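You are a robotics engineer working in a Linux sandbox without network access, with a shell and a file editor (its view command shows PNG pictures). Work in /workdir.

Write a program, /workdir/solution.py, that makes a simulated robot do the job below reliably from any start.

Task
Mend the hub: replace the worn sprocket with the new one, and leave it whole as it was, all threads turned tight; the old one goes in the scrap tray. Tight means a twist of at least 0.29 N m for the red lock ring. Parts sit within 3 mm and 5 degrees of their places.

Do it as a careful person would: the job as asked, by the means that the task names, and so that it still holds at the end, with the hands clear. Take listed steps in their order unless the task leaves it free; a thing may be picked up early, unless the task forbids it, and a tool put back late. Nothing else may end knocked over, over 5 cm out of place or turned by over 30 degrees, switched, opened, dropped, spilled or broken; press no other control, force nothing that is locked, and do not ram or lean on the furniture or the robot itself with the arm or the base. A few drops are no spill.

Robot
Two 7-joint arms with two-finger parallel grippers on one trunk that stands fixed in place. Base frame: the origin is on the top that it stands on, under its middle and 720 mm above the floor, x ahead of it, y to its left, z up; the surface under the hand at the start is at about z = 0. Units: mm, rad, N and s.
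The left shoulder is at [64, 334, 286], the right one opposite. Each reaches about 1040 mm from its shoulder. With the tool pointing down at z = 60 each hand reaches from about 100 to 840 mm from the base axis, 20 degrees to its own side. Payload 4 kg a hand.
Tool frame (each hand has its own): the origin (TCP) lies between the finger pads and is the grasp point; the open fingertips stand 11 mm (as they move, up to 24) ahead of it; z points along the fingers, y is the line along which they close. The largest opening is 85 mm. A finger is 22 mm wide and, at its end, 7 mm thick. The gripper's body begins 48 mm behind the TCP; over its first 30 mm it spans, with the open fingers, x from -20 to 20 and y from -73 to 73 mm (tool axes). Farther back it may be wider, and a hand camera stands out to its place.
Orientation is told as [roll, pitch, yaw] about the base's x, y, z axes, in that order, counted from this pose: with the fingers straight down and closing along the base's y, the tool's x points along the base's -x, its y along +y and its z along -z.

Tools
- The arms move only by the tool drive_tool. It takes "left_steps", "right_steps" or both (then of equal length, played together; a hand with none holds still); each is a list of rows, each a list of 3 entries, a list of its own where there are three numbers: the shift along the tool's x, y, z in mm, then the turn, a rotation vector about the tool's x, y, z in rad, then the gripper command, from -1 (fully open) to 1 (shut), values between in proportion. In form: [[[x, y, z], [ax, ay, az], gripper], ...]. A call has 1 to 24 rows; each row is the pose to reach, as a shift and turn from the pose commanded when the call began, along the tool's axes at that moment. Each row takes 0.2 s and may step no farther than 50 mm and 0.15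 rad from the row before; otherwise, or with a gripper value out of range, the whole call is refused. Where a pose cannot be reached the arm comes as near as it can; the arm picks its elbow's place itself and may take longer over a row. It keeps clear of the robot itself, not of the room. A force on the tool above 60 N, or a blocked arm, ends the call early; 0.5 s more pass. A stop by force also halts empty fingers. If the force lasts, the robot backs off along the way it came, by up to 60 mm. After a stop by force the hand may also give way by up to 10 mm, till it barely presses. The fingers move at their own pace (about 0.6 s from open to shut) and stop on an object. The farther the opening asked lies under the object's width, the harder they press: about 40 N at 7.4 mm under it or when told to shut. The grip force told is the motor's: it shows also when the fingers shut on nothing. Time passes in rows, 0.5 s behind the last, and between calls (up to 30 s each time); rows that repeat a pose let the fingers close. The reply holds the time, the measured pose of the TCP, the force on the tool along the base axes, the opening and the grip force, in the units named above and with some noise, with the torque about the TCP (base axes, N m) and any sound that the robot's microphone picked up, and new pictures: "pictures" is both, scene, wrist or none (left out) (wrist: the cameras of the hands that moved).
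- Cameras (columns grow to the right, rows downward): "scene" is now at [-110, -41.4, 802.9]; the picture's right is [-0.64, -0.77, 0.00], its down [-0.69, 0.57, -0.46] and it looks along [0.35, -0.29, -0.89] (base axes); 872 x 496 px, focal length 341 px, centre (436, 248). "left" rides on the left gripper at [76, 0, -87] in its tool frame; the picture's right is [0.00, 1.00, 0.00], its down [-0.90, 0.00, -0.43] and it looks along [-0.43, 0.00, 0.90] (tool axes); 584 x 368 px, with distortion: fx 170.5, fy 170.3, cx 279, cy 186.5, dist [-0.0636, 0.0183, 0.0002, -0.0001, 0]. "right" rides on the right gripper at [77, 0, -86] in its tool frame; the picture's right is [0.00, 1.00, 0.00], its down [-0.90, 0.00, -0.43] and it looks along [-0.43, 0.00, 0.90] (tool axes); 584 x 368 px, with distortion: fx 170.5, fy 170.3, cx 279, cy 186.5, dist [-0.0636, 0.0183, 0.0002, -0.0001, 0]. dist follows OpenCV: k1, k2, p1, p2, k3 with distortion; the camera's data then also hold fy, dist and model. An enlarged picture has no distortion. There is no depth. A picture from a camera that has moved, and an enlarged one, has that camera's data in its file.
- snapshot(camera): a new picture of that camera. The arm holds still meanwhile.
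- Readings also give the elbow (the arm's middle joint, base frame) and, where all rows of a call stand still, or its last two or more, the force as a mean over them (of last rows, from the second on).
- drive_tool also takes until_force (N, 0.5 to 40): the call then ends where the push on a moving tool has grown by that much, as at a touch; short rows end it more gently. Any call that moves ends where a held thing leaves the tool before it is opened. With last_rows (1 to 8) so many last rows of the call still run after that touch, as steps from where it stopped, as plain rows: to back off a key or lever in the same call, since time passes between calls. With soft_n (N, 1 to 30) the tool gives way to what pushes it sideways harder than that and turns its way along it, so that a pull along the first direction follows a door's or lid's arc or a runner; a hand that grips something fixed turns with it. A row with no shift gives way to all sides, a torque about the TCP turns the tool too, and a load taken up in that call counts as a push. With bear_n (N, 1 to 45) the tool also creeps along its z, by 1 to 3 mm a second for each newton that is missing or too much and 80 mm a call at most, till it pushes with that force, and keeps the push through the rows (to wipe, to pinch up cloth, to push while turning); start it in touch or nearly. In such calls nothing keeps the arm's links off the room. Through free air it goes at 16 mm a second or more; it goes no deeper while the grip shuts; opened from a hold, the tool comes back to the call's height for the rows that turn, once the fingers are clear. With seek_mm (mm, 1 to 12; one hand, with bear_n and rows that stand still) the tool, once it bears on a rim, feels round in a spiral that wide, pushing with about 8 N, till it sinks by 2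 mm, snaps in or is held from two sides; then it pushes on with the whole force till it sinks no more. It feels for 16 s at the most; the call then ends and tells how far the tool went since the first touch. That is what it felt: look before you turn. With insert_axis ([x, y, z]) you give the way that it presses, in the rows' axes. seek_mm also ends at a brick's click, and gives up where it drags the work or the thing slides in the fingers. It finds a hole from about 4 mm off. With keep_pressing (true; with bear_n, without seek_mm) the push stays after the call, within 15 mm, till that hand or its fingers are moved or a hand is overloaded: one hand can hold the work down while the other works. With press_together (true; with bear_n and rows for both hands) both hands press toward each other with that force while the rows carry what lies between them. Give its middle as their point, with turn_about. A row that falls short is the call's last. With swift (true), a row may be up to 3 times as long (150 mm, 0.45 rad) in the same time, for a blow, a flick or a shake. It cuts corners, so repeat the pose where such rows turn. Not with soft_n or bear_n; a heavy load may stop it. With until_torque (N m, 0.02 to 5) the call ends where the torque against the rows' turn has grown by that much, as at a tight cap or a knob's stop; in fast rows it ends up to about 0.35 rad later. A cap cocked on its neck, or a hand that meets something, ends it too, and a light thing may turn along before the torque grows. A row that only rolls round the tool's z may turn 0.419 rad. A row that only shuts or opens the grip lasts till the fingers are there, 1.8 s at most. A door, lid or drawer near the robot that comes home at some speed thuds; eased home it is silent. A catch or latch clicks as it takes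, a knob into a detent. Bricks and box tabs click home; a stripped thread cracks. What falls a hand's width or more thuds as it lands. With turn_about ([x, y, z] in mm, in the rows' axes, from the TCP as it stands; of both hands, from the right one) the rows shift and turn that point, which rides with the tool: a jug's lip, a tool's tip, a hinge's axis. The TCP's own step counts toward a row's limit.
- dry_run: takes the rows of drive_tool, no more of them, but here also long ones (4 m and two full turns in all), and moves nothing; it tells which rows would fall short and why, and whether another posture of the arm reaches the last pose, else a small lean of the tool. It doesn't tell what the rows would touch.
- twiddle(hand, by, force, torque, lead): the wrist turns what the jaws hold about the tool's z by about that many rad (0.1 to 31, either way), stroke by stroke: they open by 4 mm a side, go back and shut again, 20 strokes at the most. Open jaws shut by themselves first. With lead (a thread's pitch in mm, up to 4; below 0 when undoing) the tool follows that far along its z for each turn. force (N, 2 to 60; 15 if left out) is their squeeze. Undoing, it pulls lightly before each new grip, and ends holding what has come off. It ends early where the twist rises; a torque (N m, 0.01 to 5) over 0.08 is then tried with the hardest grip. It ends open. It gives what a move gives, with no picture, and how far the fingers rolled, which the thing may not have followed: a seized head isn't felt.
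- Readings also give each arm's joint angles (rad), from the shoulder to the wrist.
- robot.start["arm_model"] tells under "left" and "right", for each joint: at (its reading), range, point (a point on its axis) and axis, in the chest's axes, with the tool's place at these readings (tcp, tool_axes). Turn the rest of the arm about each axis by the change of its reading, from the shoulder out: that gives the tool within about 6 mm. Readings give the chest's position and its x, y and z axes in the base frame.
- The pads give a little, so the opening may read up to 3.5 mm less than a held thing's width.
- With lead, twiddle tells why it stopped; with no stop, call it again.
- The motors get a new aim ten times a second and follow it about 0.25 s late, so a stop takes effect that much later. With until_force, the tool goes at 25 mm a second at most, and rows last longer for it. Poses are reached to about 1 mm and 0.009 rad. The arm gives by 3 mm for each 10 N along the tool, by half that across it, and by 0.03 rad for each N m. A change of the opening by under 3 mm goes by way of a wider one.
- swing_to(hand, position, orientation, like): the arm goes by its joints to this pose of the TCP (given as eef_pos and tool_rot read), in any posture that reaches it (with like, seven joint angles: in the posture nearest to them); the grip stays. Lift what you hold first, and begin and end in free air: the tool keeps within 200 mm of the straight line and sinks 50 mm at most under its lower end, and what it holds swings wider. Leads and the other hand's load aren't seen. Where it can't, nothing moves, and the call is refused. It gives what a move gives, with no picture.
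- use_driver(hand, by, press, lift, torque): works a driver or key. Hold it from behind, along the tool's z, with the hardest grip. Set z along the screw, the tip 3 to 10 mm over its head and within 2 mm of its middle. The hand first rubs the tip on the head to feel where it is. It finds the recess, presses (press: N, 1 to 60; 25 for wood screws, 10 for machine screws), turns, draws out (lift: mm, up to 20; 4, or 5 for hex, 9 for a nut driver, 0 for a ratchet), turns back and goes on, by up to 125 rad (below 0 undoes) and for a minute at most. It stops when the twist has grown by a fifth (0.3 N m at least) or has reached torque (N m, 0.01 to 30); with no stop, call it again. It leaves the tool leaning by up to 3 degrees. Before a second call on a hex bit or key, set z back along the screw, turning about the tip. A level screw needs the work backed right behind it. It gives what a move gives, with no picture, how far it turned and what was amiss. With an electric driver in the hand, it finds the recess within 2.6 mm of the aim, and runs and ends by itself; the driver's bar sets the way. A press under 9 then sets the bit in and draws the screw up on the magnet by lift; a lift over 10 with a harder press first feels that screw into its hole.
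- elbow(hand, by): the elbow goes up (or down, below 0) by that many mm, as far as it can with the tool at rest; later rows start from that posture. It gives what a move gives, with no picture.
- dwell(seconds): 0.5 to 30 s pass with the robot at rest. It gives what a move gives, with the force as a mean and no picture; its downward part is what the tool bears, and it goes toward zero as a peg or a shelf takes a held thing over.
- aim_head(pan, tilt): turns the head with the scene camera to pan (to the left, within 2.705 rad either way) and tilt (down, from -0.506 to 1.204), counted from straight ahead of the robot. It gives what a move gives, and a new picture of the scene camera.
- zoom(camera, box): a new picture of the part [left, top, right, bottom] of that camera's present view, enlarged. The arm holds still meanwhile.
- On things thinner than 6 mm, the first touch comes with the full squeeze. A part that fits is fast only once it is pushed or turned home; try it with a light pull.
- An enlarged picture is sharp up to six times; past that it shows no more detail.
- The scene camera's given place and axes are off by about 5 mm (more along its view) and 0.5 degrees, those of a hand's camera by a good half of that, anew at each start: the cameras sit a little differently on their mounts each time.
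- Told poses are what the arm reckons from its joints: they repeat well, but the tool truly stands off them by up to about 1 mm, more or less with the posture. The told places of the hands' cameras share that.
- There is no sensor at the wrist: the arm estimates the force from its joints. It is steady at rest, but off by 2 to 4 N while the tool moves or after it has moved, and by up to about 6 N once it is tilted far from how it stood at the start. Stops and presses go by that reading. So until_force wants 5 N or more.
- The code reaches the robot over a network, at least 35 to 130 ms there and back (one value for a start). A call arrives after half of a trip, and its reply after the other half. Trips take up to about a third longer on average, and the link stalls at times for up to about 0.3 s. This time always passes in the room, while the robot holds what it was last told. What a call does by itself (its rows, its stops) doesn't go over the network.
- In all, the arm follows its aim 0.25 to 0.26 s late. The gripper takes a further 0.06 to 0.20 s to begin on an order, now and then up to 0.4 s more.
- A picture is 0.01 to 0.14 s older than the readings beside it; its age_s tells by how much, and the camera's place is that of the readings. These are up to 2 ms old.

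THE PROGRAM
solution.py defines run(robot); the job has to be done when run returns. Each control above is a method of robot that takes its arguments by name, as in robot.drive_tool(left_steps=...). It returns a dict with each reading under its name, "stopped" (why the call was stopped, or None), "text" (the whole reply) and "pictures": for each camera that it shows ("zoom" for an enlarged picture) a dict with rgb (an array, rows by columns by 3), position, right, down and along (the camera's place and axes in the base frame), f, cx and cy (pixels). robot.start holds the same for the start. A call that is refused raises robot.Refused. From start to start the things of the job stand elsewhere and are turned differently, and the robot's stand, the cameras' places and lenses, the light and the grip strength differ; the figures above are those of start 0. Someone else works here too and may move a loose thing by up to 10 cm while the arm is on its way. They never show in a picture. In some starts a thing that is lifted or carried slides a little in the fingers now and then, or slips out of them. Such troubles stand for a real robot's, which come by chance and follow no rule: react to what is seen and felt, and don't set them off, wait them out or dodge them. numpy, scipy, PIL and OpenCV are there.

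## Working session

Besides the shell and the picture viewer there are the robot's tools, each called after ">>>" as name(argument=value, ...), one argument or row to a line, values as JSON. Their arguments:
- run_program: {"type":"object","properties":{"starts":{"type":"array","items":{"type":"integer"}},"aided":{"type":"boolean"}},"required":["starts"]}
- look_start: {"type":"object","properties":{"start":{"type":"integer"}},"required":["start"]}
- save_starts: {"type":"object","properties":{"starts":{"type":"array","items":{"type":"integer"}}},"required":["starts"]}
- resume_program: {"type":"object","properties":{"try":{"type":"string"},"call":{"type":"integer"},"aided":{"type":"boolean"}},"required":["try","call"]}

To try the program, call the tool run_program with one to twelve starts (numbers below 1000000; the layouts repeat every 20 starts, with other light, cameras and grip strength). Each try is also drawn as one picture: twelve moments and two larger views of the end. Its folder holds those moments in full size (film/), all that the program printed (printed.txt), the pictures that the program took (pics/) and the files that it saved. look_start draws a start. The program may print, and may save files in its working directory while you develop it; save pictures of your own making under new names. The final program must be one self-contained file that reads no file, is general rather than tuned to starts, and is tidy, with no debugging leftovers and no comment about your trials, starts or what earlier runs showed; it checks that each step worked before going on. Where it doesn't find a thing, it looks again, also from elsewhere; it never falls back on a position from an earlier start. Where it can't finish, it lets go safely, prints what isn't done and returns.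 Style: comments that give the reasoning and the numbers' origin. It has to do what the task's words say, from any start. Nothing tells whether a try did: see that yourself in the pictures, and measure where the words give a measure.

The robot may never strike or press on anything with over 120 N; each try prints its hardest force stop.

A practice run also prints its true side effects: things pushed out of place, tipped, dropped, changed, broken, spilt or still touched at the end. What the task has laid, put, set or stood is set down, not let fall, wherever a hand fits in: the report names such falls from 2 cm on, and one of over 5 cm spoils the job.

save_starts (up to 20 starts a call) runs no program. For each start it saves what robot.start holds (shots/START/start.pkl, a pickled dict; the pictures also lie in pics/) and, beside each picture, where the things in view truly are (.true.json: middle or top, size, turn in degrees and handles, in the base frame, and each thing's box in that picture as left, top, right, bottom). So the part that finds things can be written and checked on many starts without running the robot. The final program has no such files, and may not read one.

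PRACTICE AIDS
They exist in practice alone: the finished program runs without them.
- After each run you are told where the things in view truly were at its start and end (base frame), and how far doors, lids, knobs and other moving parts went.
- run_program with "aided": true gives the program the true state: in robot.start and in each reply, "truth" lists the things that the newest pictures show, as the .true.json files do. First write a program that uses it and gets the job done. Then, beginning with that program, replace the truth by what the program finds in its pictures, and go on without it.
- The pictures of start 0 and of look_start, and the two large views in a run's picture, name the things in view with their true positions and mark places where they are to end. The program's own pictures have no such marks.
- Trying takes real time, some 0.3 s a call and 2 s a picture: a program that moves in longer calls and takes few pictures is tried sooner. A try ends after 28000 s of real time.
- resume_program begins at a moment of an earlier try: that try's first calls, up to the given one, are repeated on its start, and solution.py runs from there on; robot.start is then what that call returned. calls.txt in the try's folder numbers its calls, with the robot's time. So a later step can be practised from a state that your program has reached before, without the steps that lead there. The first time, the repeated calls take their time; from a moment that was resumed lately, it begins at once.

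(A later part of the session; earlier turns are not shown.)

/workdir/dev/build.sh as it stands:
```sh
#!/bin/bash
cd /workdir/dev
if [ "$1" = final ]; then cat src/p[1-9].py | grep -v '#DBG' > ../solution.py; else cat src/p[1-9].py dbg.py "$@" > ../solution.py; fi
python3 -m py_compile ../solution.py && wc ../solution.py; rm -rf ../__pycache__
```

>>> run_program(
  starts=[320,321,322,323,324,325,326,327,328,329,330,331],
)

```text
start 320: the program ran to its end; ended at 402 s after 235 calls; force stops 0; side effects: none; picture: runs/033_start320/film.png
truly, at the start (base frame, mm): new sprocket middle [184.0, 47.0, 21.0], turned -129.0 degrees; black chain guard middle [260.0, -100.0, 67.0], turned -90.0 degrees; red lock ring middle [260.0, -100.0, 79.0], turned -90.0 degrees; worn sprocket middle [260.0, -100.0, 60.0], turned -90.0 degrees; scrap tray top [290.0, -330.0, 4.0], turned -90.0 degrees; leaflet middle [669.0, -184.0, 133.0], turned -101.0 degrees; scrap tray middle [290.0, -330.0, 13.0], turned -90.0 degrees
truly, at the end (base frame, mm): new sprocket middle [260.0, -100.0, 60.0], turned -150.0 degrees; black chain guard middle [260.0, -100.0, 67.0], turned -90.0 degrees; red lock ring middle [260.0, -100.0, 79.0], turned -38.0 degrees; worn sprocket middle [291.0, -327.0, 6.0], turned -20.0 degrees; scrap tray top [290.0, -330.0, 4.0], turned -90.0 degrees
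The hub is mended; its lock ring bore a twist of 0.74 N m.

start 321: the program ran to its end; ended at 423 s after 261 calls; force stops 0; side effects: none; picture: runs/033_start321/film.png
truly, at the start (base frame, mm): new sprocket middle [789.0, 250.0, 21.0], turned -158.0 degrees; black chain guard middle [600.0, 140.0, 67.0], turned 180.0 degrees; red lock ring middle [600.0, 140.0, 79.0], turned 180.0 degrees; worn sprocket middle [600.0, 140.0, 60.0], turned 180.0 degrees; scrap tray top [370.0, 110.0, 4.0], turned 180.0 degrees; leaflet middle [564.0, -268.0, 133.0], turned -169.0 degrees; scrap tray middle [370.0, 110.0, 13.0], turned 180.0 degrees
truly, at the end (base frame, mm): new sprocket middle [600.0, 140.0, 60.0], turned 180.0 degrees; black chain guard middle [600.0, 140.0, 67.0], turned -180.0 degrees; red lock ring middle [600.0, 140.0, 79.0], turned -127.0 degrees; worn sprocket middle [367.0, 108.0, 6.0], turned 160.0 degrees; scrap tray top [370.0, 110.0, 4.0], turned 180.0 degrees
The hub is mended; its lock ring bore a twist of 0.55 N m.

start 322: the program ran to its end; ended at 421 s after 264 calls; force stops 0; side effects: none; picture: runs/033_start322/film.png
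truly, at the start (base frame, mm): new sprocket middle [190.0, 85.0, 21.0], turned -77.0 degrees; black chain guard middle [210.0, -150.0, 67.0], turned -90.0 degrees; red lock ring middle [210.0, -150.0, 79.0], turned -90.0 degrees; worn sprocket middle [210.0, -150.0, 60.0], turned -90.0 degrees; scrap tray top [240.0, -380.0, 4.0], turned -90.0 degrees; leaflet middle [598.0, -260.0, 133.0], turned -74.0 degrees; sprocket rest middle [190.0, 85.0, 10.0], turned -77.0 degrees; scrap tray middle [240.0, -380.0, 13.0], turned -90.0 degrees
truly, at the end (base frame, mm): new sprocket middle [210.0, -150.0, 60.0], turned -90.0 degrees; black chain guard middle [210.0, -150.0, 67.0], turned -90.0 degrees; red lock ring middle [210.0, -150.0, 79.0], turned -39.0 degrees; worn sprocket middle [244.0, -378.0, 6.0], turned -20.0 degrees; scrap tray top [240.0, -380.0, 4.0], turned -90.0 degrees
The hub is mended; its lock ring bore a twist of 0.58 N m.

start 323: the program ran to its end; ended at 473 s after 268 calls; force stops 0; side effects: none; picture: runs/033_start323/film.png
truly, at the start (base frame, mm): new sprocket middle [341.0, 149.0, 21.0], turned -63.0 degrees; black chain guard middle [210.0, 50.0, 67.0], turned -90.0 degrees; red lock ring middle [210.0, 50.0, 79.0], turned -90.0 degrees; worn sprocket middle [210.0, 50.0, 60.0], turned -90.0 degrees; scrap tray top [240.0, -180.0, 4.0], turned -90.0 degrees; leaflet middle [616.0, -10.0, 133.0], turned -77.0 degrees; sprocket rest middle [341.0, 149.0, 10.0], turned -63.0 degrees; scrap tray middle [240.0, -180.0, 13.0], turned -90.0 degrees
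truly, at the end (base frame, mm): new sprocket middle [210.0, 50.0, 60.0], turned -90.0 degrees; black chain guard middle [210.0, 50.0, 67.0], turned -90.0 degrees; red lock ring middle [210.0, 50.0, 79.0], turned -35.0 degrees; worn sprocket middle [242.0, -178.0, 6.0], turned -20.0 degrees; scrap tray top [240.0, -180.0, 4.0], turned -90.0 degrees
The hub is mended; its lock ring bore a twist of 0.78 N m.

start 324: the program ran to its end; ended at 463 s after 248 calls; force stops 0; side effects: none; picture: runs/033_start324/film.png
truly, at the start (base frame, mm): new sprocket middle [347.0, 142.0, 21.0], turned -93.0 degrees; black chain guard middle [260.0, 0.0, 67.0], turned -90.0 degrees; red lock ring middle [260.0, 0.0, 79.0], turned -90.0 degrees; worn sprocket middle [260.0, 0.0, 60.0], turned -90.0 degrees; scrap tray top [290.0, -230.0, 4.0], turned -90.0 degrees; leaflet middle [552.0, 122.0, 133.0], turned -93.0 degrees; scrap tray middle [290.0, -230.0, 13.0], turned -90.0 degrees; sprocket rest middle [347.0, 142.0, 10.0], turned -93.0 degrees
truly, at the end (base frame, mm): new sprocket middle [260.0, 0.0, 60.0], turned -90.0 degrees; black chain guard middle [260.0, 0.0, 67.0], turned -90.0 degrees; red lock ring middle [260.0, 0.0, 79.0], turned -66.0 degrees; worn sprocket middle [288.0, -228.0, 6.0], turned -140.0 degrees; scrap tray top [290.0, -230.0, 4.0], turned -90.0 degrees
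The hub is mended; its lock ring bore a twist of 0.69 N m.

start 325: the program ran to its end; ended at 549 s after 299 calls; force stops 0; side effects: none; picture: runs/033_start325/film.png
truly, at the start (base frame, mm): new sprocket middle [374.0, 547.0, 21.0], turned -156.0 degrees; black chain guard middle [290.0, 347.0, 67.0], turned -135.0 degrees; red lock ring middle [290.0, 347.0, 79.0], turned -135.0 degrees; worn sprocket middle [290.0, 347.0, 60.0], turned -135.0 degrees; scrap tray top [148.0, 163.0, 4.0], turned -135.0 degrees; sprocket rest middle [374.0, 547.0, 10.0], turned -156.0 degrees; leaflet middle [539.0, 255.0, 133.0], turned -134.0 degrees; scrap tray middle [148.0, 163.0, 13.0], turned -135.0 degrees
truly, at the end (base frame, mm): new sprocket middle [290.0, 347.0, 60.0], turned 165.0 degrees; black chain guard middle [290.0, 346.0, 67.0], turned -135.0 degrees; red lock ring middle [290.0, 347.0, 79.0], turned -99.0 degrees; worn sprocket middle [149.0, 160.0, 6.0], turned -100.0 degrees; scrap tray top [148.0, 163.0, 4.0], turned -135.0 degrees
The hub is mended; its lock ring bore a twist of 0.74 N m.

start 326: the program ran to its end; ended at 418 s after 233 calls; force stops 0; side effects: none; picture: runs/033_start326/film.png
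truly, at the start (base frame, mm): new sprocket middle [842.0, 30.0, 21.0], turned 164.0 degrees; black chain guard middle [600.0, 140.0, 67.0], turned 180.0 degrees; red lock ring middle [600.0, 140.0, 79.0], turned 180.0 degrees; worn sprocket middle [600.0, 140.0, 60.0], turned 180.0 degrees; scrap tray top [370.0, 110.0, 4.0], turned 180.0 degrees; scrap tray middle [370.0, 110.0, 13.0], turned 180.0 degrees
truly, at the end (base frame, mm): new sprocket middle [600.0, 140.0, 60.0], turned 180.0 degrees; black chain guard middle [600.0, 140.0, 67.0], turned -180.0 degrees; red lock ring middle [600.0, 140.0, 79.0], turned -123.0 degrees; worn sprocket middle [370.0, 108.0, 6.0], turned 160.0 degrees; scrap tray top [370.0, 110.0, 4.0], turned 180.0 degrees
The hub is mended; its lock ring bore a twist of 0.65 N m.

start 327: the program ran to its end; ended at 384 s after 237 calls; force stops 0; side effects: none; picture: runs/033_start327/film.png
truly, at the start (base frame, mm): new sprocket middle [729.0, 106.0, 21.0], turned 160.0 degrees; black chain guard middle [500.0, 90.0, 67.0], turned 180.0 degrees; red lock ring middle [500.0, 90.0, 79.0], turned 180.0 degrees; worn sprocket middle [500.0, 90.0, 60.0], turned 180.0 degrees; scrap tray top [270.0, 60.0, 4.0], turned 180.0 degrees; leaflet middle [548.0, -189.0, 133.0], turned -169.0 degrees; scrap tray middle [270.0, 60.0, 13.0], turned 180.0 degrees; sprocket rest middle [729.0, 106.0, 10.0], turned 160.0 degrees
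truly, at the end (base frame, mm): new sprocket middle [500.0, 90.0, 60.0], turned 120.0 degrees; black chain guard middle [500.0, 89.0, 67.0], turned 180.0 degrees; red lock ring middle [500.0, 90.0, 79.0], turned -130.0 degrees; worn sprocket middle [273.0, 62.0, 6.0], turned 120.0 degrees; scrap tray top [270.0, 60.0, 4.0], turned 180.0 degrees
The hub is mended; its lock ring bore a twist of 0.76 N m.

start 328: the program ran to its end; ended at 403 s after 241 calls; force stops 0; side effects: none; picture: runs/033_start328/film.png
truly, at the start (base frame, mm): new sprocket middle [182.0, 92.0, 21.0], turned -115.0 degrees; black chain guard middle [260.0, -100.0, 67.0], turned -90.0 degrees; red lock ring middle [260.0, -100.0, 79.0], turned -90.0 degrees; worn sprocket middle [260.0, -100.0, 60.0], turned -90.0 degrees; scrap tray top [290.0, -330.0, 4.0], turned -90.0 degrees; scrap tray middle [290.0, -330.0, 13.0], turned -90.0 degrees; leaflet middle [648.0, -177.0, 133.0], turned -96.0 degrees
truly, at the end (base frame, mm): new sprocket middle [260.0, -100.0, 60.0], turned -90.0 degrees; black chain guard middle [260.0, -100.0, 67.0], turned -90.0 degrees; red lock ring middle [260.0, -100.0, 79.0], turned -36.0 degrees; worn sprocket middle [293.0, -328.0, 6.0], turned -20.0 degrees; scrap tray top [290.0, -330.0, 4.0], turned -90.0 degrees
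The hub is mended; its lock ring bore a twist of 0.67 N m.

start 329: the program ran to its end; ended at 483 s after 274 calls; force stops 0; side effects: none; picture: runs/033_start329/film.png
truly, at the start (base frame, mm): new sprocket middle [692.0, 169.0, 21.0], turned -143.0 degrees; black chain guard middle [550.0, 90.0, 67.0], turned -180.0 degrees; red lock ring middle [550.0, 90.0, 79.0], turned -180.0 degrees; worn sprocket middle [550.0, 90.0, 60.0], turned -180.0 degrees; scrap tray top [320.0, 60.0, 4.0], turned -180.0 degrees; leaflet middle [558.0, -236.0, 133.0], turned -167.0 degrees; scrap tray middle [320.0, 60.0, 13.0], turned -180.0 degrees; sprocket rest middle [692.0, 169.0, 10.0], turned -143.0 degrees
truly, at the end (base frame, mm): new sprocket middle [550.0, 90.0, 60.0], turned -120.0 degrees; black chain guard middle [550.0, 90.0, 67.0], turned 180.0 degrees; red lock ring middle [550.0, 90.0, 79.0], turned -125.0 degrees; worn sprocket middle [323.0, 57.0, 6.0], turned 119.0 degrees; scrap tray top [320.0, 60.0, 4.0], turned 180.0 degrees
The hub is mended; its lock ring bore a twist of 0.71 N m.

start 330: the program ran to its end; ended at 398 s after 235 calls; force stops 0; side effects: none; picture: runs/033_start330/film.png
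truly, at the start (base frame, mm): new sprocket middle [801.0, 177.0, 21.0], turned 148.0 degrees; black chain guard middle [550.0, 140.0, 67.0], turned 180.0 degrees; red lock ring middle [550.0, 140.0, 79.0], turned 180.0 degrees; worn sprocket middle [550.0, 140.0, 60.0], turned 180.0 degrees; scrap tray top [320.0, 110.0, 4.0], turned 180.0 degrees; leaflet middle [677.0, -246.0, 133.0], turned 161.0 degrees; scrap tray middle [320.0, 110.0, 13.0], turned 180.0 degrees
truly, at the end (base frame, mm): new sprocket middle [550.0, 139.0, 60.0], turned 180.0 degrees; black chain guard middle [550.0, 140.0, 67.0], turned 180.0 degrees; red lock ring middle [550.0, 140.0, 79.0], turned -129.0 degrees; worn sprocket middle [319.0, 107.0, 6.0], turned 160.0 degrees; scrap tray top [320.0, 110.0, 4.0], turned 180.0 degrees
The hub is mended; its lock ring bore a twist of 0.68 N m.

start 331: the program ran to its end; ended at 422 s after 235 calls; force stops 0; side effects: none; picture: runs/033_start331/film.png
truly, at the start (base frame, mm): new sprocket middle [773.0, 43.0, 21.0], turned -151.0 degrees; black chain guard middle [600.0, 90.0, 67.0], turned 180.0 degrees; red lock ring middle [600.0, 90.0, 79.0], turned 180.0 degrees; worn sprocket middle [600.0, 90.0, 60.0], turned 180.0 degrees; scrap tray top [370.0, 60.0, 4.0], turned 180.0 degrees; leaflet middle [556.0, -303.0, 133.0], turned -172.0 degrees; scrap tray middle [370.0, 60.0, 13.0], turned 180.0 degrees
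truly, at the end (base frame, mm): new sprocket middle [600.0, 90.0, 60.0], turned -120.0 degrees; black chain guard middle [600.0, 89.0, 67.0], turned -180.0 degrees; red lock ring middle [600.0, 90.0, 79.0], turned -124.0 degrees; worn sprocket middle [369.0, 58.0, 6.0], turned 141.0 degrees; scrap tray top [370.0, 60.0, 4.0], turned 180.0 degrees
The hub is mended; its lock ring bore a twist of 0.66 N m.
```

View /workdir/runs/033_start325/film.png

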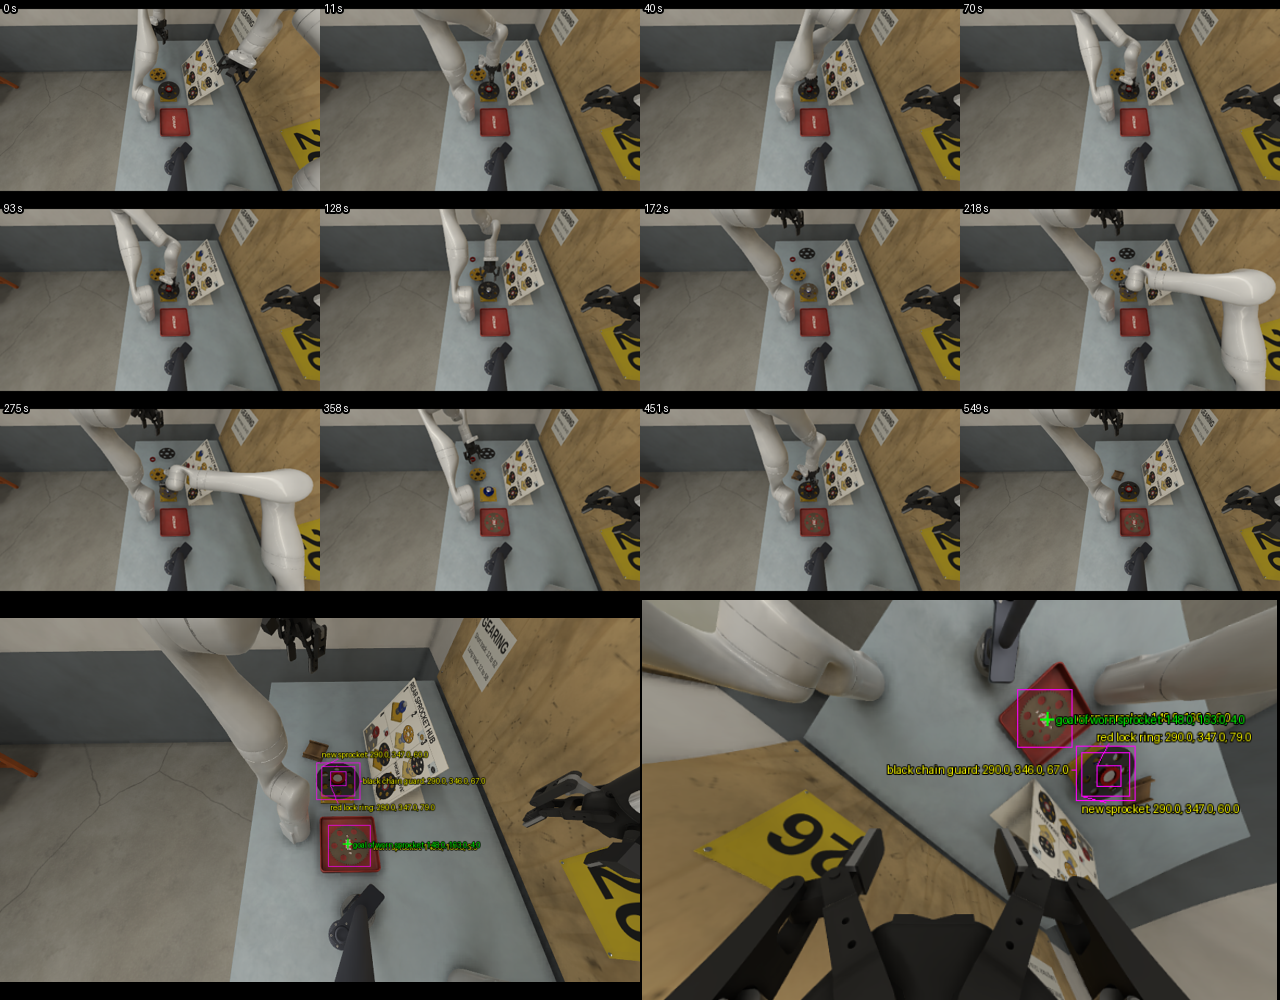

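View /workdir/runs/033_start321/film.png

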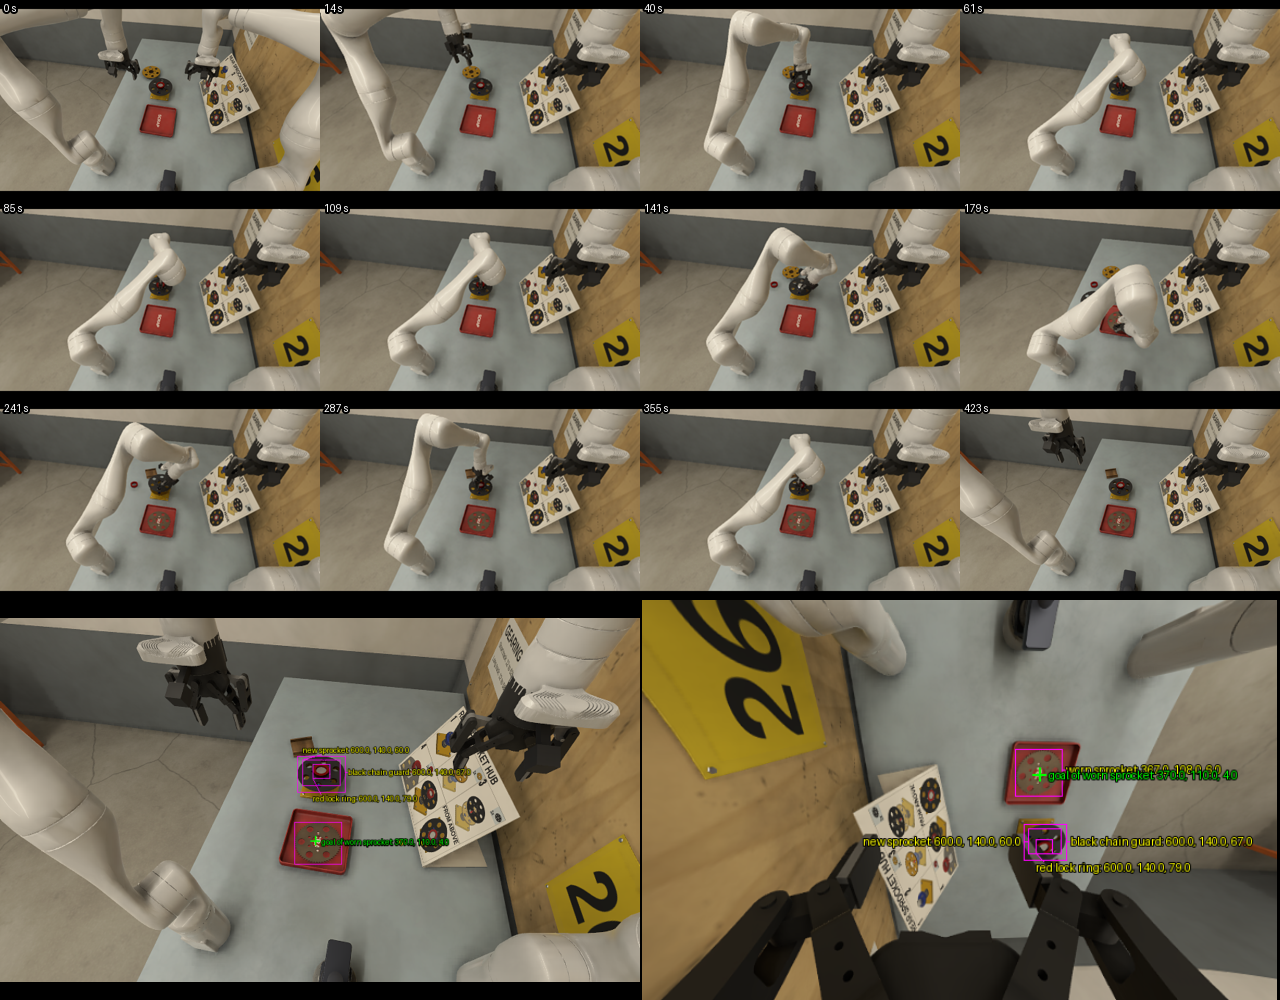

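```bash
cd /workdir/runs; ls 033_start325; head -20 033_start325/calls.txt; for d in 033_*; do echo "$d: $(grep -ciE 'left the tool|slip' $d/calls.txt) $(cat $d/printed.txt | tr '\n' ' ' | cut -c1-200)"; done
```

```text
calls.txt
film
film.png
pics
printed.txt
solution.py
1 4.6 s drive_tool
2 4.7 s snapshot
3 5.2 s zoom
4 5.5 s snapshot
5 5.9 s zoom
6 6.1 s snapshot
7 6.6 s zoom
8 10.6 s swing_to
9 11.4 s drive_tool
10 11.5 s zoom
11 11.7 s zoom
12 14.1 s drive_tool
13 14.2 s zoom
14 16.1 s drive_tool
15 16.3 s zoom
16 23.1 s swing_to
17 27.4 s swing_to
18 28.2 s drive_tool
19 29.4 s drive_tool
20 30.4 s drive_tool
033_start320: 0 The hub is mended; its lock ring bore a twist of 0.74 N m. 
033_start321: 0 The hub is mended; its lock ring bore a twist of 0.55 N m. 
033_start322: 0 The hub is mended; its lock ring bore a twist of 0.58 N m. 
033_start323: 0 The hub is mended; its lock ring bore a twist of 0.78 N m. 
033_start324: 0 The hub is mended; its lock ring bore a twist of 0.69 N m. 
033_start325: 0 The hub is mended; its lock ring bore a twist of 0.74 N m. 
033_start326: 0 The hub is mended; its lock ring bore a twist of 0.65 N m. 
033_start327: 0 The hub is mended; its lock ring bore a twist of 0.76 N m. 
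033_start328: 0 The hub is mended; its lock ring bore a twist of 0.67 N m. 
033_start329: 0 The hub is mended; its lock ring bore a twist of 0.71 N m. 
033_start330: 0 The hub is mended; its lock ring bore a twist of 0.68 N m. 
033_start331: 0 The hub is mended; its lock ring bore a twist of 0.66 N m. 
```

```bash
cd /workdir/runs; for d in 033_*; do echo "$d: dry_runs at $(grep dry_run $d/calls.txt | awk '{printf "%s(%s) ",$1,$2}') snapshots $(grep -c snapshot $d/calls.txt)"; done; ls 033_start325/pics | head -8; ls 033_start325/pics | wc -l; cat ../dev/flip.py; cp /workdir/solution.py /workdir/dev/final_v5.py; rm -rf /workdir/dev/src_v5; cp -r /workdir/dev/src /workdir/dev/src_v5
```

```text
033_start320: dry_runs at 53(114.6) 75(152.7) 96(181.8) 118(210.5) 140(237.1) 162(265.8)  snapshots 3
033_start321: dry_runs at 54(112.0) 75(141.4) 94(166.5) 116(202.7) 138(234.3) 146(244.7) 168(279.1)  snapshots 3
033_start322: dry_runs at 53(109.4) 74(146.1) 95(175.5) 117(204.7) 151(250.9) 173(287.4)  snapshots 4
033_start323: dry_runs at 53(107.8) 75(145.3) 104(205.2) 125(234.9) 150(273.4) 172(300.3) 196(340.9)  snapshots 4
033_start324: dry_runs at 53(112.5) 77(156.9) 102(212.6) 124(240.3) 150(293.3) 174(335.8)  snapshots 3
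033_start325: dry_runs at 52(100.1) 73(137.3) 111(224.7) 128(246.6) 145(268.6) 166(307.7) 191(363.4) 213(392.6) 236(436.5)  snapshots 6
033_start326: dry_runs at 53(113.6) 74(146.8) 95(180.6) 119(229.7) 141(260.7) 163(288.2)  snapshots 3
033_start327: dry_runs at 54(113.9) 75(146.6) 96(171.3) 118(198.2) 140(223.9) 161(248.6)  snapshots 3
033_start328: dry_runs at 53(112.4) 74(147.9) 95(176.6) 117(205.4) 139(229.8) 147(242.1) 169(267.3)  snapshots 3
033_start329: dry_runs at 54(106.9) 75(143.6) 94(186.9) 116(228.3) 138(265.6) 158(300.4) 180(328.5) 202(357.7)  snapshots 5
033_start330: dry_runs at 53(97.2) 74(133.5) 95(171.6) 118(205.6) 140(242.4) 162(268.3)  snapshots 3
033_start331: dry_runs at 53(116.2) 74(145.3) 95(172.6) 120(225.5) 142(249.8) 163(287.6)  snapshots 3
000_left.json
000_left.png
000_right.json
000_right.png
000_scene.json
000_scene.png
002_scene.json
002_scene.png
138

LIMIT = 1100
_fit_ring = Job.fit_ring
def fit_ring(self):
    if not hasattr(self, 'flipped'):
        self.flipped = True
        log('FLIP'); self.turn_over(); self.locate(RING); log('FLIPPED')
    return _fit_ring(self)
Job.fit_ring = fit_ring
```

```bash
cd /workdir/dev && ./build.sh flip.py
```

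```text
 1424 10023 76518 ../solution.py
```

>>> run_program(
  starts=[332,333,334,335,336,337,338,339],
)

```text
start 332: the program ran to its end; ended at 657 s after 368 calls; force stops 0; side effects: none; picture: runs/034_start332/film.png
truly, at the start (base frame, mm): new sprocket middle [162.0, 81.0, 21.0], turned -104.0 degrees; black chain guard middle [210.0, -150.0, 67.0], turned -90.0 degrees; red lock ring middle [210.0, -150.0, 79.0], turned -90.0 degrees; worn sprocket middle [210.0, -150.0, 60.0], turned -90.0 degrees; scrap tray top [240.0, -380.0, 4.0], turned -90.0 degrees; leaflet middle [532.0, -246.0, 133.0], turned -97.0 degrees; scrap tray middle [240.0, -380.0, 13.0], turned -90.0 degrees
truly, at the end (base frame, mm): new sprocket middle [210.0, -150.0, 60.0], turned -90.0 degrees; black chain guard middle [210.0, -150.0, 67.0], turned -89.0 degrees; red lock ring middle [210.0, -150.0, 79.0], turned -97.0 degrees; worn sprocket middle [236.0, -377.0, 6.0], turned -80.0 degrees; scrap tray top [240.0, -380.0, 4.0], turned -90.0 degrees
trouble at 234 s: the chain guard has been moved
trouble at 504 s: the lock ring was upside down
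The hub is mended; its lock ring bore a twist of 0.66 N m.
time 657

start 333: the program ran to its end; ended at 917 s after 521 calls; force stops 0; side effects: none; picture: runs/034_start333/film.png
truly, at the start (base frame, mm): new sprocket middle [778.0, 76.0, 21.0], turned -152.0 degrees; black chain guard middle [550.0, 140.0, 67.0], turned 180.0 degrees; red lock ring middle [550.0, 140.0, 79.0], turned 180.0 degrees; worn sprocket middle [550.0, 140.0, 60.0], turned 180.0 degrees; scrap tray top [320.0, 110.0, 4.0], turned 180.0 degrees; scrap tray middle [320.0, 110.0, 13.0], turned 180.0 degrees; leaflet middle [650.0, -186.0, 133.0], turned 176.0 degrees
truly, at the end (base frame, mm): new sprocket middle [550.0, 140.0, 60.0], turned -179.0 degrees; black chain guard middle [550.0, 140.0, 67.0], turned -179.0 degrees; red lock ring middle [550.0, 140.0, 79.0], turned 31.0 degrees; worn sprocket middle [322.0, 110.0, 6.0], turned 120.0 degrees; scrap tray top [320.0, 110.0, 4.0], turned 180.0 degrees
trouble at 207 s: stopped in row 5 (left hand): the held thing left the tool; the commanded pose is now the measured one
trouble at 338 s: the lock ring does not lie right at the hub
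trouble at 537 s: the lock ring does not lie right at the bench
trouble at 573 s: the lock ring does not lie right at the hub
trouble at 749 s: the lock ring was upside down
The hub is mended; its lock ring bore a twist of 0.66 N m.
time 917

start 334: the program ran to its end; ended at 817 s after 471 calls; force stops 0; side effects: none; picture: runs/034_start334/film.png
truly, at the start (base frame, mm): new sprocket middle [325.0, 97.0, 21.0], turned -64.0 degrees; black chain guard middle [260.0, -100.0, 67.0], turned -90.0 degrees; red lock ring middle [260.0, -100.0, 79.0], turned -90.0 degrees; worn sprocket middle [260.0, -100.0, 60.0], turned -90.0 degrees; scrap tray top [290.0, -330.0, 4.0], turned -90.0 degrees; scrap tray middle [290.0, -330.0, 13.0], turned -90.0 degrees; leaflet middle [595.0, -155.0, 133.0], turned -102.0 degrees; sprocket rest middle [325.0, 97.0, 10.0], turned -64.0 degrees
truly, at the end (base frame, mm): new sprocket middle [260.0, -100.0, 60.0], turned -90.0 degrees; black chain guard middle [260.0, -100.0, 67.0], turned -89.0 degrees; red lock ring middle [260.0, -100.0, 79.0], turned -173.0 degrees; worn sprocket middle [291.0, -328.0, 6.0], turned -100.0 degrees; scrap tray top [290.0, -330.0, 4.0], turned -90.0 degrees
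trouble at 115 s: stopped in row 8 (left hand): the held thing left the tool; the commanded pose is now the measured one
trouble at 267 s: stopped in row 9 (left hand): the held thing left the tool; the commanded pose is now the measured one
trouble at 294 s: stopped in row 9 (left hand): the held thing left the tool; the commanded pose is now the measured one
trouble at 488 s: the lock ring is not seen in the fingers
trouble at 671 s: the lock ring was upside down
The hub is mended; its lock ring bore a twist of 0.68 N m.
time 817

start 335: the program ran to its end; ended at 686 s after 379 calls; force stops 0; side effects: none; picture: runs/034_start335/film.png
truly, at the start (base frame, mm): new sprocket middle [332.0, 159.0, 21.0], turned -77.0 degrees; black chain guard middle [260.0, -100.0, 67.0], turned -90.0 degrees; red lock ring middle [260.0, -100.0, 79.0], turned -90.0 degrees; worn sprocket middle [260.0, -100.0, 60.0], turned -90.0 degrees; scrap tray top [290.0, -330.0, 4.0], turned -90.0 degrees; leaflet middle [599.0, -163.0, 133.0], turned -85.0 degrees; sprocket rest middle [332.0, 159.0, 10.0], turned -77.0 degrees; scrap tray middle [290.0, -330.0, 13.0], turned -90.0 degrees
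truly, at the end (base frame, mm): new sprocket middle [260.0, -100.0, 60.0], turned -30.0 degrees; black chain guard middle [260.0, -100.0, 67.0], turned -89.0 degrees; red lock ring middle [260.0, -100.0, 79.0], turned -95.0 degrees; worn sprocket middle [288.0, -328.0, 6.0], turned -100.0 degrees; scrap tray top [290.0, -330.0, 4.0], turned -90.0 degrees
trouble at 366 s: the lock ring does not lie right at the hub
trouble at 534 s: the lock ring was upside down
The hub is mended; its lock ring bore a twist of 0.71 N m.
time 686

start 336: the program ran to its end; ended at 1087 s after 554 calls; force stops 0; side effects: none; picture: runs/034_start336/film.png
truly, at the start (base frame, mm): new sprocket middle [802.0, -28.0, 21.0], turned 164.0 degrees; black chain guard middle [600.0, 90.0, 67.0], turned -180.0 degrees; red lock ring middle [600.0, 90.0, 79.0], turned -180.0 degrees; worn sprocket middle [600.0, 90.0, 60.0], turned -180.0 degrees; scrap tray top [370.0, 60.0, 4.0], turned -180.0 degrees; leaflet middle [704.0, -285.0, 133.0], turned 173.0 degrees; scrap tray middle [370.0, 60.0, 13.0], turned -180.0 degrees
truly, at the end (base frame, mm): new sprocket middle [600.0, 90.0, 60.0], turned -179.0 degrees; black chain guard middle [600.0, 90.0, 67.0], turned -179.0 degrees; red lock ring middle [600.0, 90.0, 79.0], turned -5.0 degrees; worn sprocket middle [369.0, 57.0, 6.0], turned 160.0 degrees; scrap tray top [370.0, 60.0, 4.0], turned -180.0 degrees
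trouble at 472 s: stopped in row 3 (left hand): the held thing left the tool; the commanded pose is now the measured one
trouble at 713 s: stopped in row 15 (left hand): the held thing left the tool; the commanded pose is now the measured one
trouble at 898 s: the lock ring was upside down
The hub is mended; its lock ring bore a twist of 0.71 N m.
time 1087

start 337: the program ran to its end; ended at 692 s after 388 calls; force stops 0; side effects: none; picture: runs/034_start337/film.png
truly, at the start (base frame, mm): new sprocket middle [744.0, 194.0, 21.0], turned -148.0 degrees; black chain guard middle [600.0, 140.0, 67.0], turned 180.0 degrees; red lock ring middle [600.0, 140.0, 79.0], turned 180.0 degrees; worn sprocket middle [600.0, 140.0, 60.0], turned 180.0 degrees; scrap tray top [370.0, 110.0, 4.0], turned 180.0 degrees; scrap tray middle [370.0, 110.0, 13.0], turned 180.0 degrees
truly, at the end (base frame, mm): 
trouble at 325 s: stopped in row 8 (left hand): the held thing left the tool; the commanded pose is now the measured one
trouble at 356 s: the lock ring does not lie right at the hub
trouble at 395 s: the lock ring does not lie right at the hub
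trouble at 495 s: the lock ring is not seen in the fingers
trouble at 632 s: stopped in row 10 (left hand): the held thing left the tool; the commanded pose is now the measured one
trouble at 654 s: stopped in row 8 (left hand): the held thing left the tool; the commanded pose is now the measured one
trouble at 679 s: the lock ring is not in sight
Stopped: the lock ring is not in sight. Not done: screw the lock ring on tight.
time 692

start 338: the program ran to its end; ended at 947 s after 532 calls; force stops 0; side effects: none; picture: runs/034_start338/film.png
truly, at the start (base frame, mm): new sprocket middle [147.0, 125.0, 21.0], turned -103.0 degrees; black chain guard middle [210.0, -50.0, 67.0], turned -90.0 degrees; red lock ring middle [210.0, -50.0, 79.0], turned -90.0 degrees; worn sprocket middle [210.0, -50.0, 60.0], turned -90.0 degrees; scrap tray top [240.0, -280.0, 4.0], turned -90.0 degrees; leaflet middle [546.0, -120.0, 133.0], turned -104.0 degrees; scrap tray middle [240.0, -280.0, 13.0], turned -90.0 degrees
truly, at the end (base frame, mm): new sprocket middle [210.0, -50.0, 60.0], turned -90.0 degrees; black chain guard middle [210.0, -50.0, 67.0], turned -89.0 degrees; red lock ring middle [210.0, -50.0, 79.0], turned 175.0 degrees; worn sprocket middle [237.0, -277.0, 6.0], turned 0.0 degrees; scrap tray top [240.0, -280.0, 4.0], turned -90.0 degrees
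trouble at 153 s: stopped in row 10 (left hand): the held thing left the tool; the commanded pose is now the measured one
trouble at 468 s: stopped in row 12 (left hand): the held thing left the tool; the commanded pose is now the measured one
trouble at 588 s: stopped in row 9 (left hand): the held thing left the tool; the commanded pose is now the measured one
trouble at 761 s: the lock ring was upside down
The hub is mended; its lock ring bore a twist of 0.71 N m.
time 947

start 339: the program ran to its end; ended at 655 s after 358 calls; force stops 0; side effects: none; picture: runs/034_start339/film.png
truly, at the start (base frame, mm): new sprocket middle [340.0, 144.0, 21.0], turned -56.0 degrees; black chain guard middle [260.0, -100.0, 67.0], turned -90.0 degrees; red lock ring middle [260.0, -100.0, 79.0], turned -90.0 degrees; worn sprocket middle [260.0, -100.0, 60.0], turned -90.0 degrees; scrap tray top [290.0, -330.0, 4.0], turned -90.0 degrees; scrap tray middle [290.0, -330.0, 13.0], turned -90.0 degrees; leaflet middle [601.0, -212.0, 133.0], turned -94.0 degrees; sprocket rest middle [340.0, 144.0, 10.0], turned -56.0 degrees
truly, at the end (base frame, mm): new sprocket middle [260.0, -100.0, 60.0], turned -90.0 degrees; black chain guard middle [260.0, -100.0, 67.0], turned -89.0 degrees; red lock ring middle [260.0, -100.0, 79.0], turned -36.0 degrees; worn sprocket middle [289.0, -328.0, 6.0], turned -80.0 degrees; scrap tray top [290.0, -330.0, 4.0], turned -90.0 degrees
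trouble at 498 s: the lock ring was upside down
The hub is mended; its lock ring bore a twist of 0.71 N m.
time 655
```

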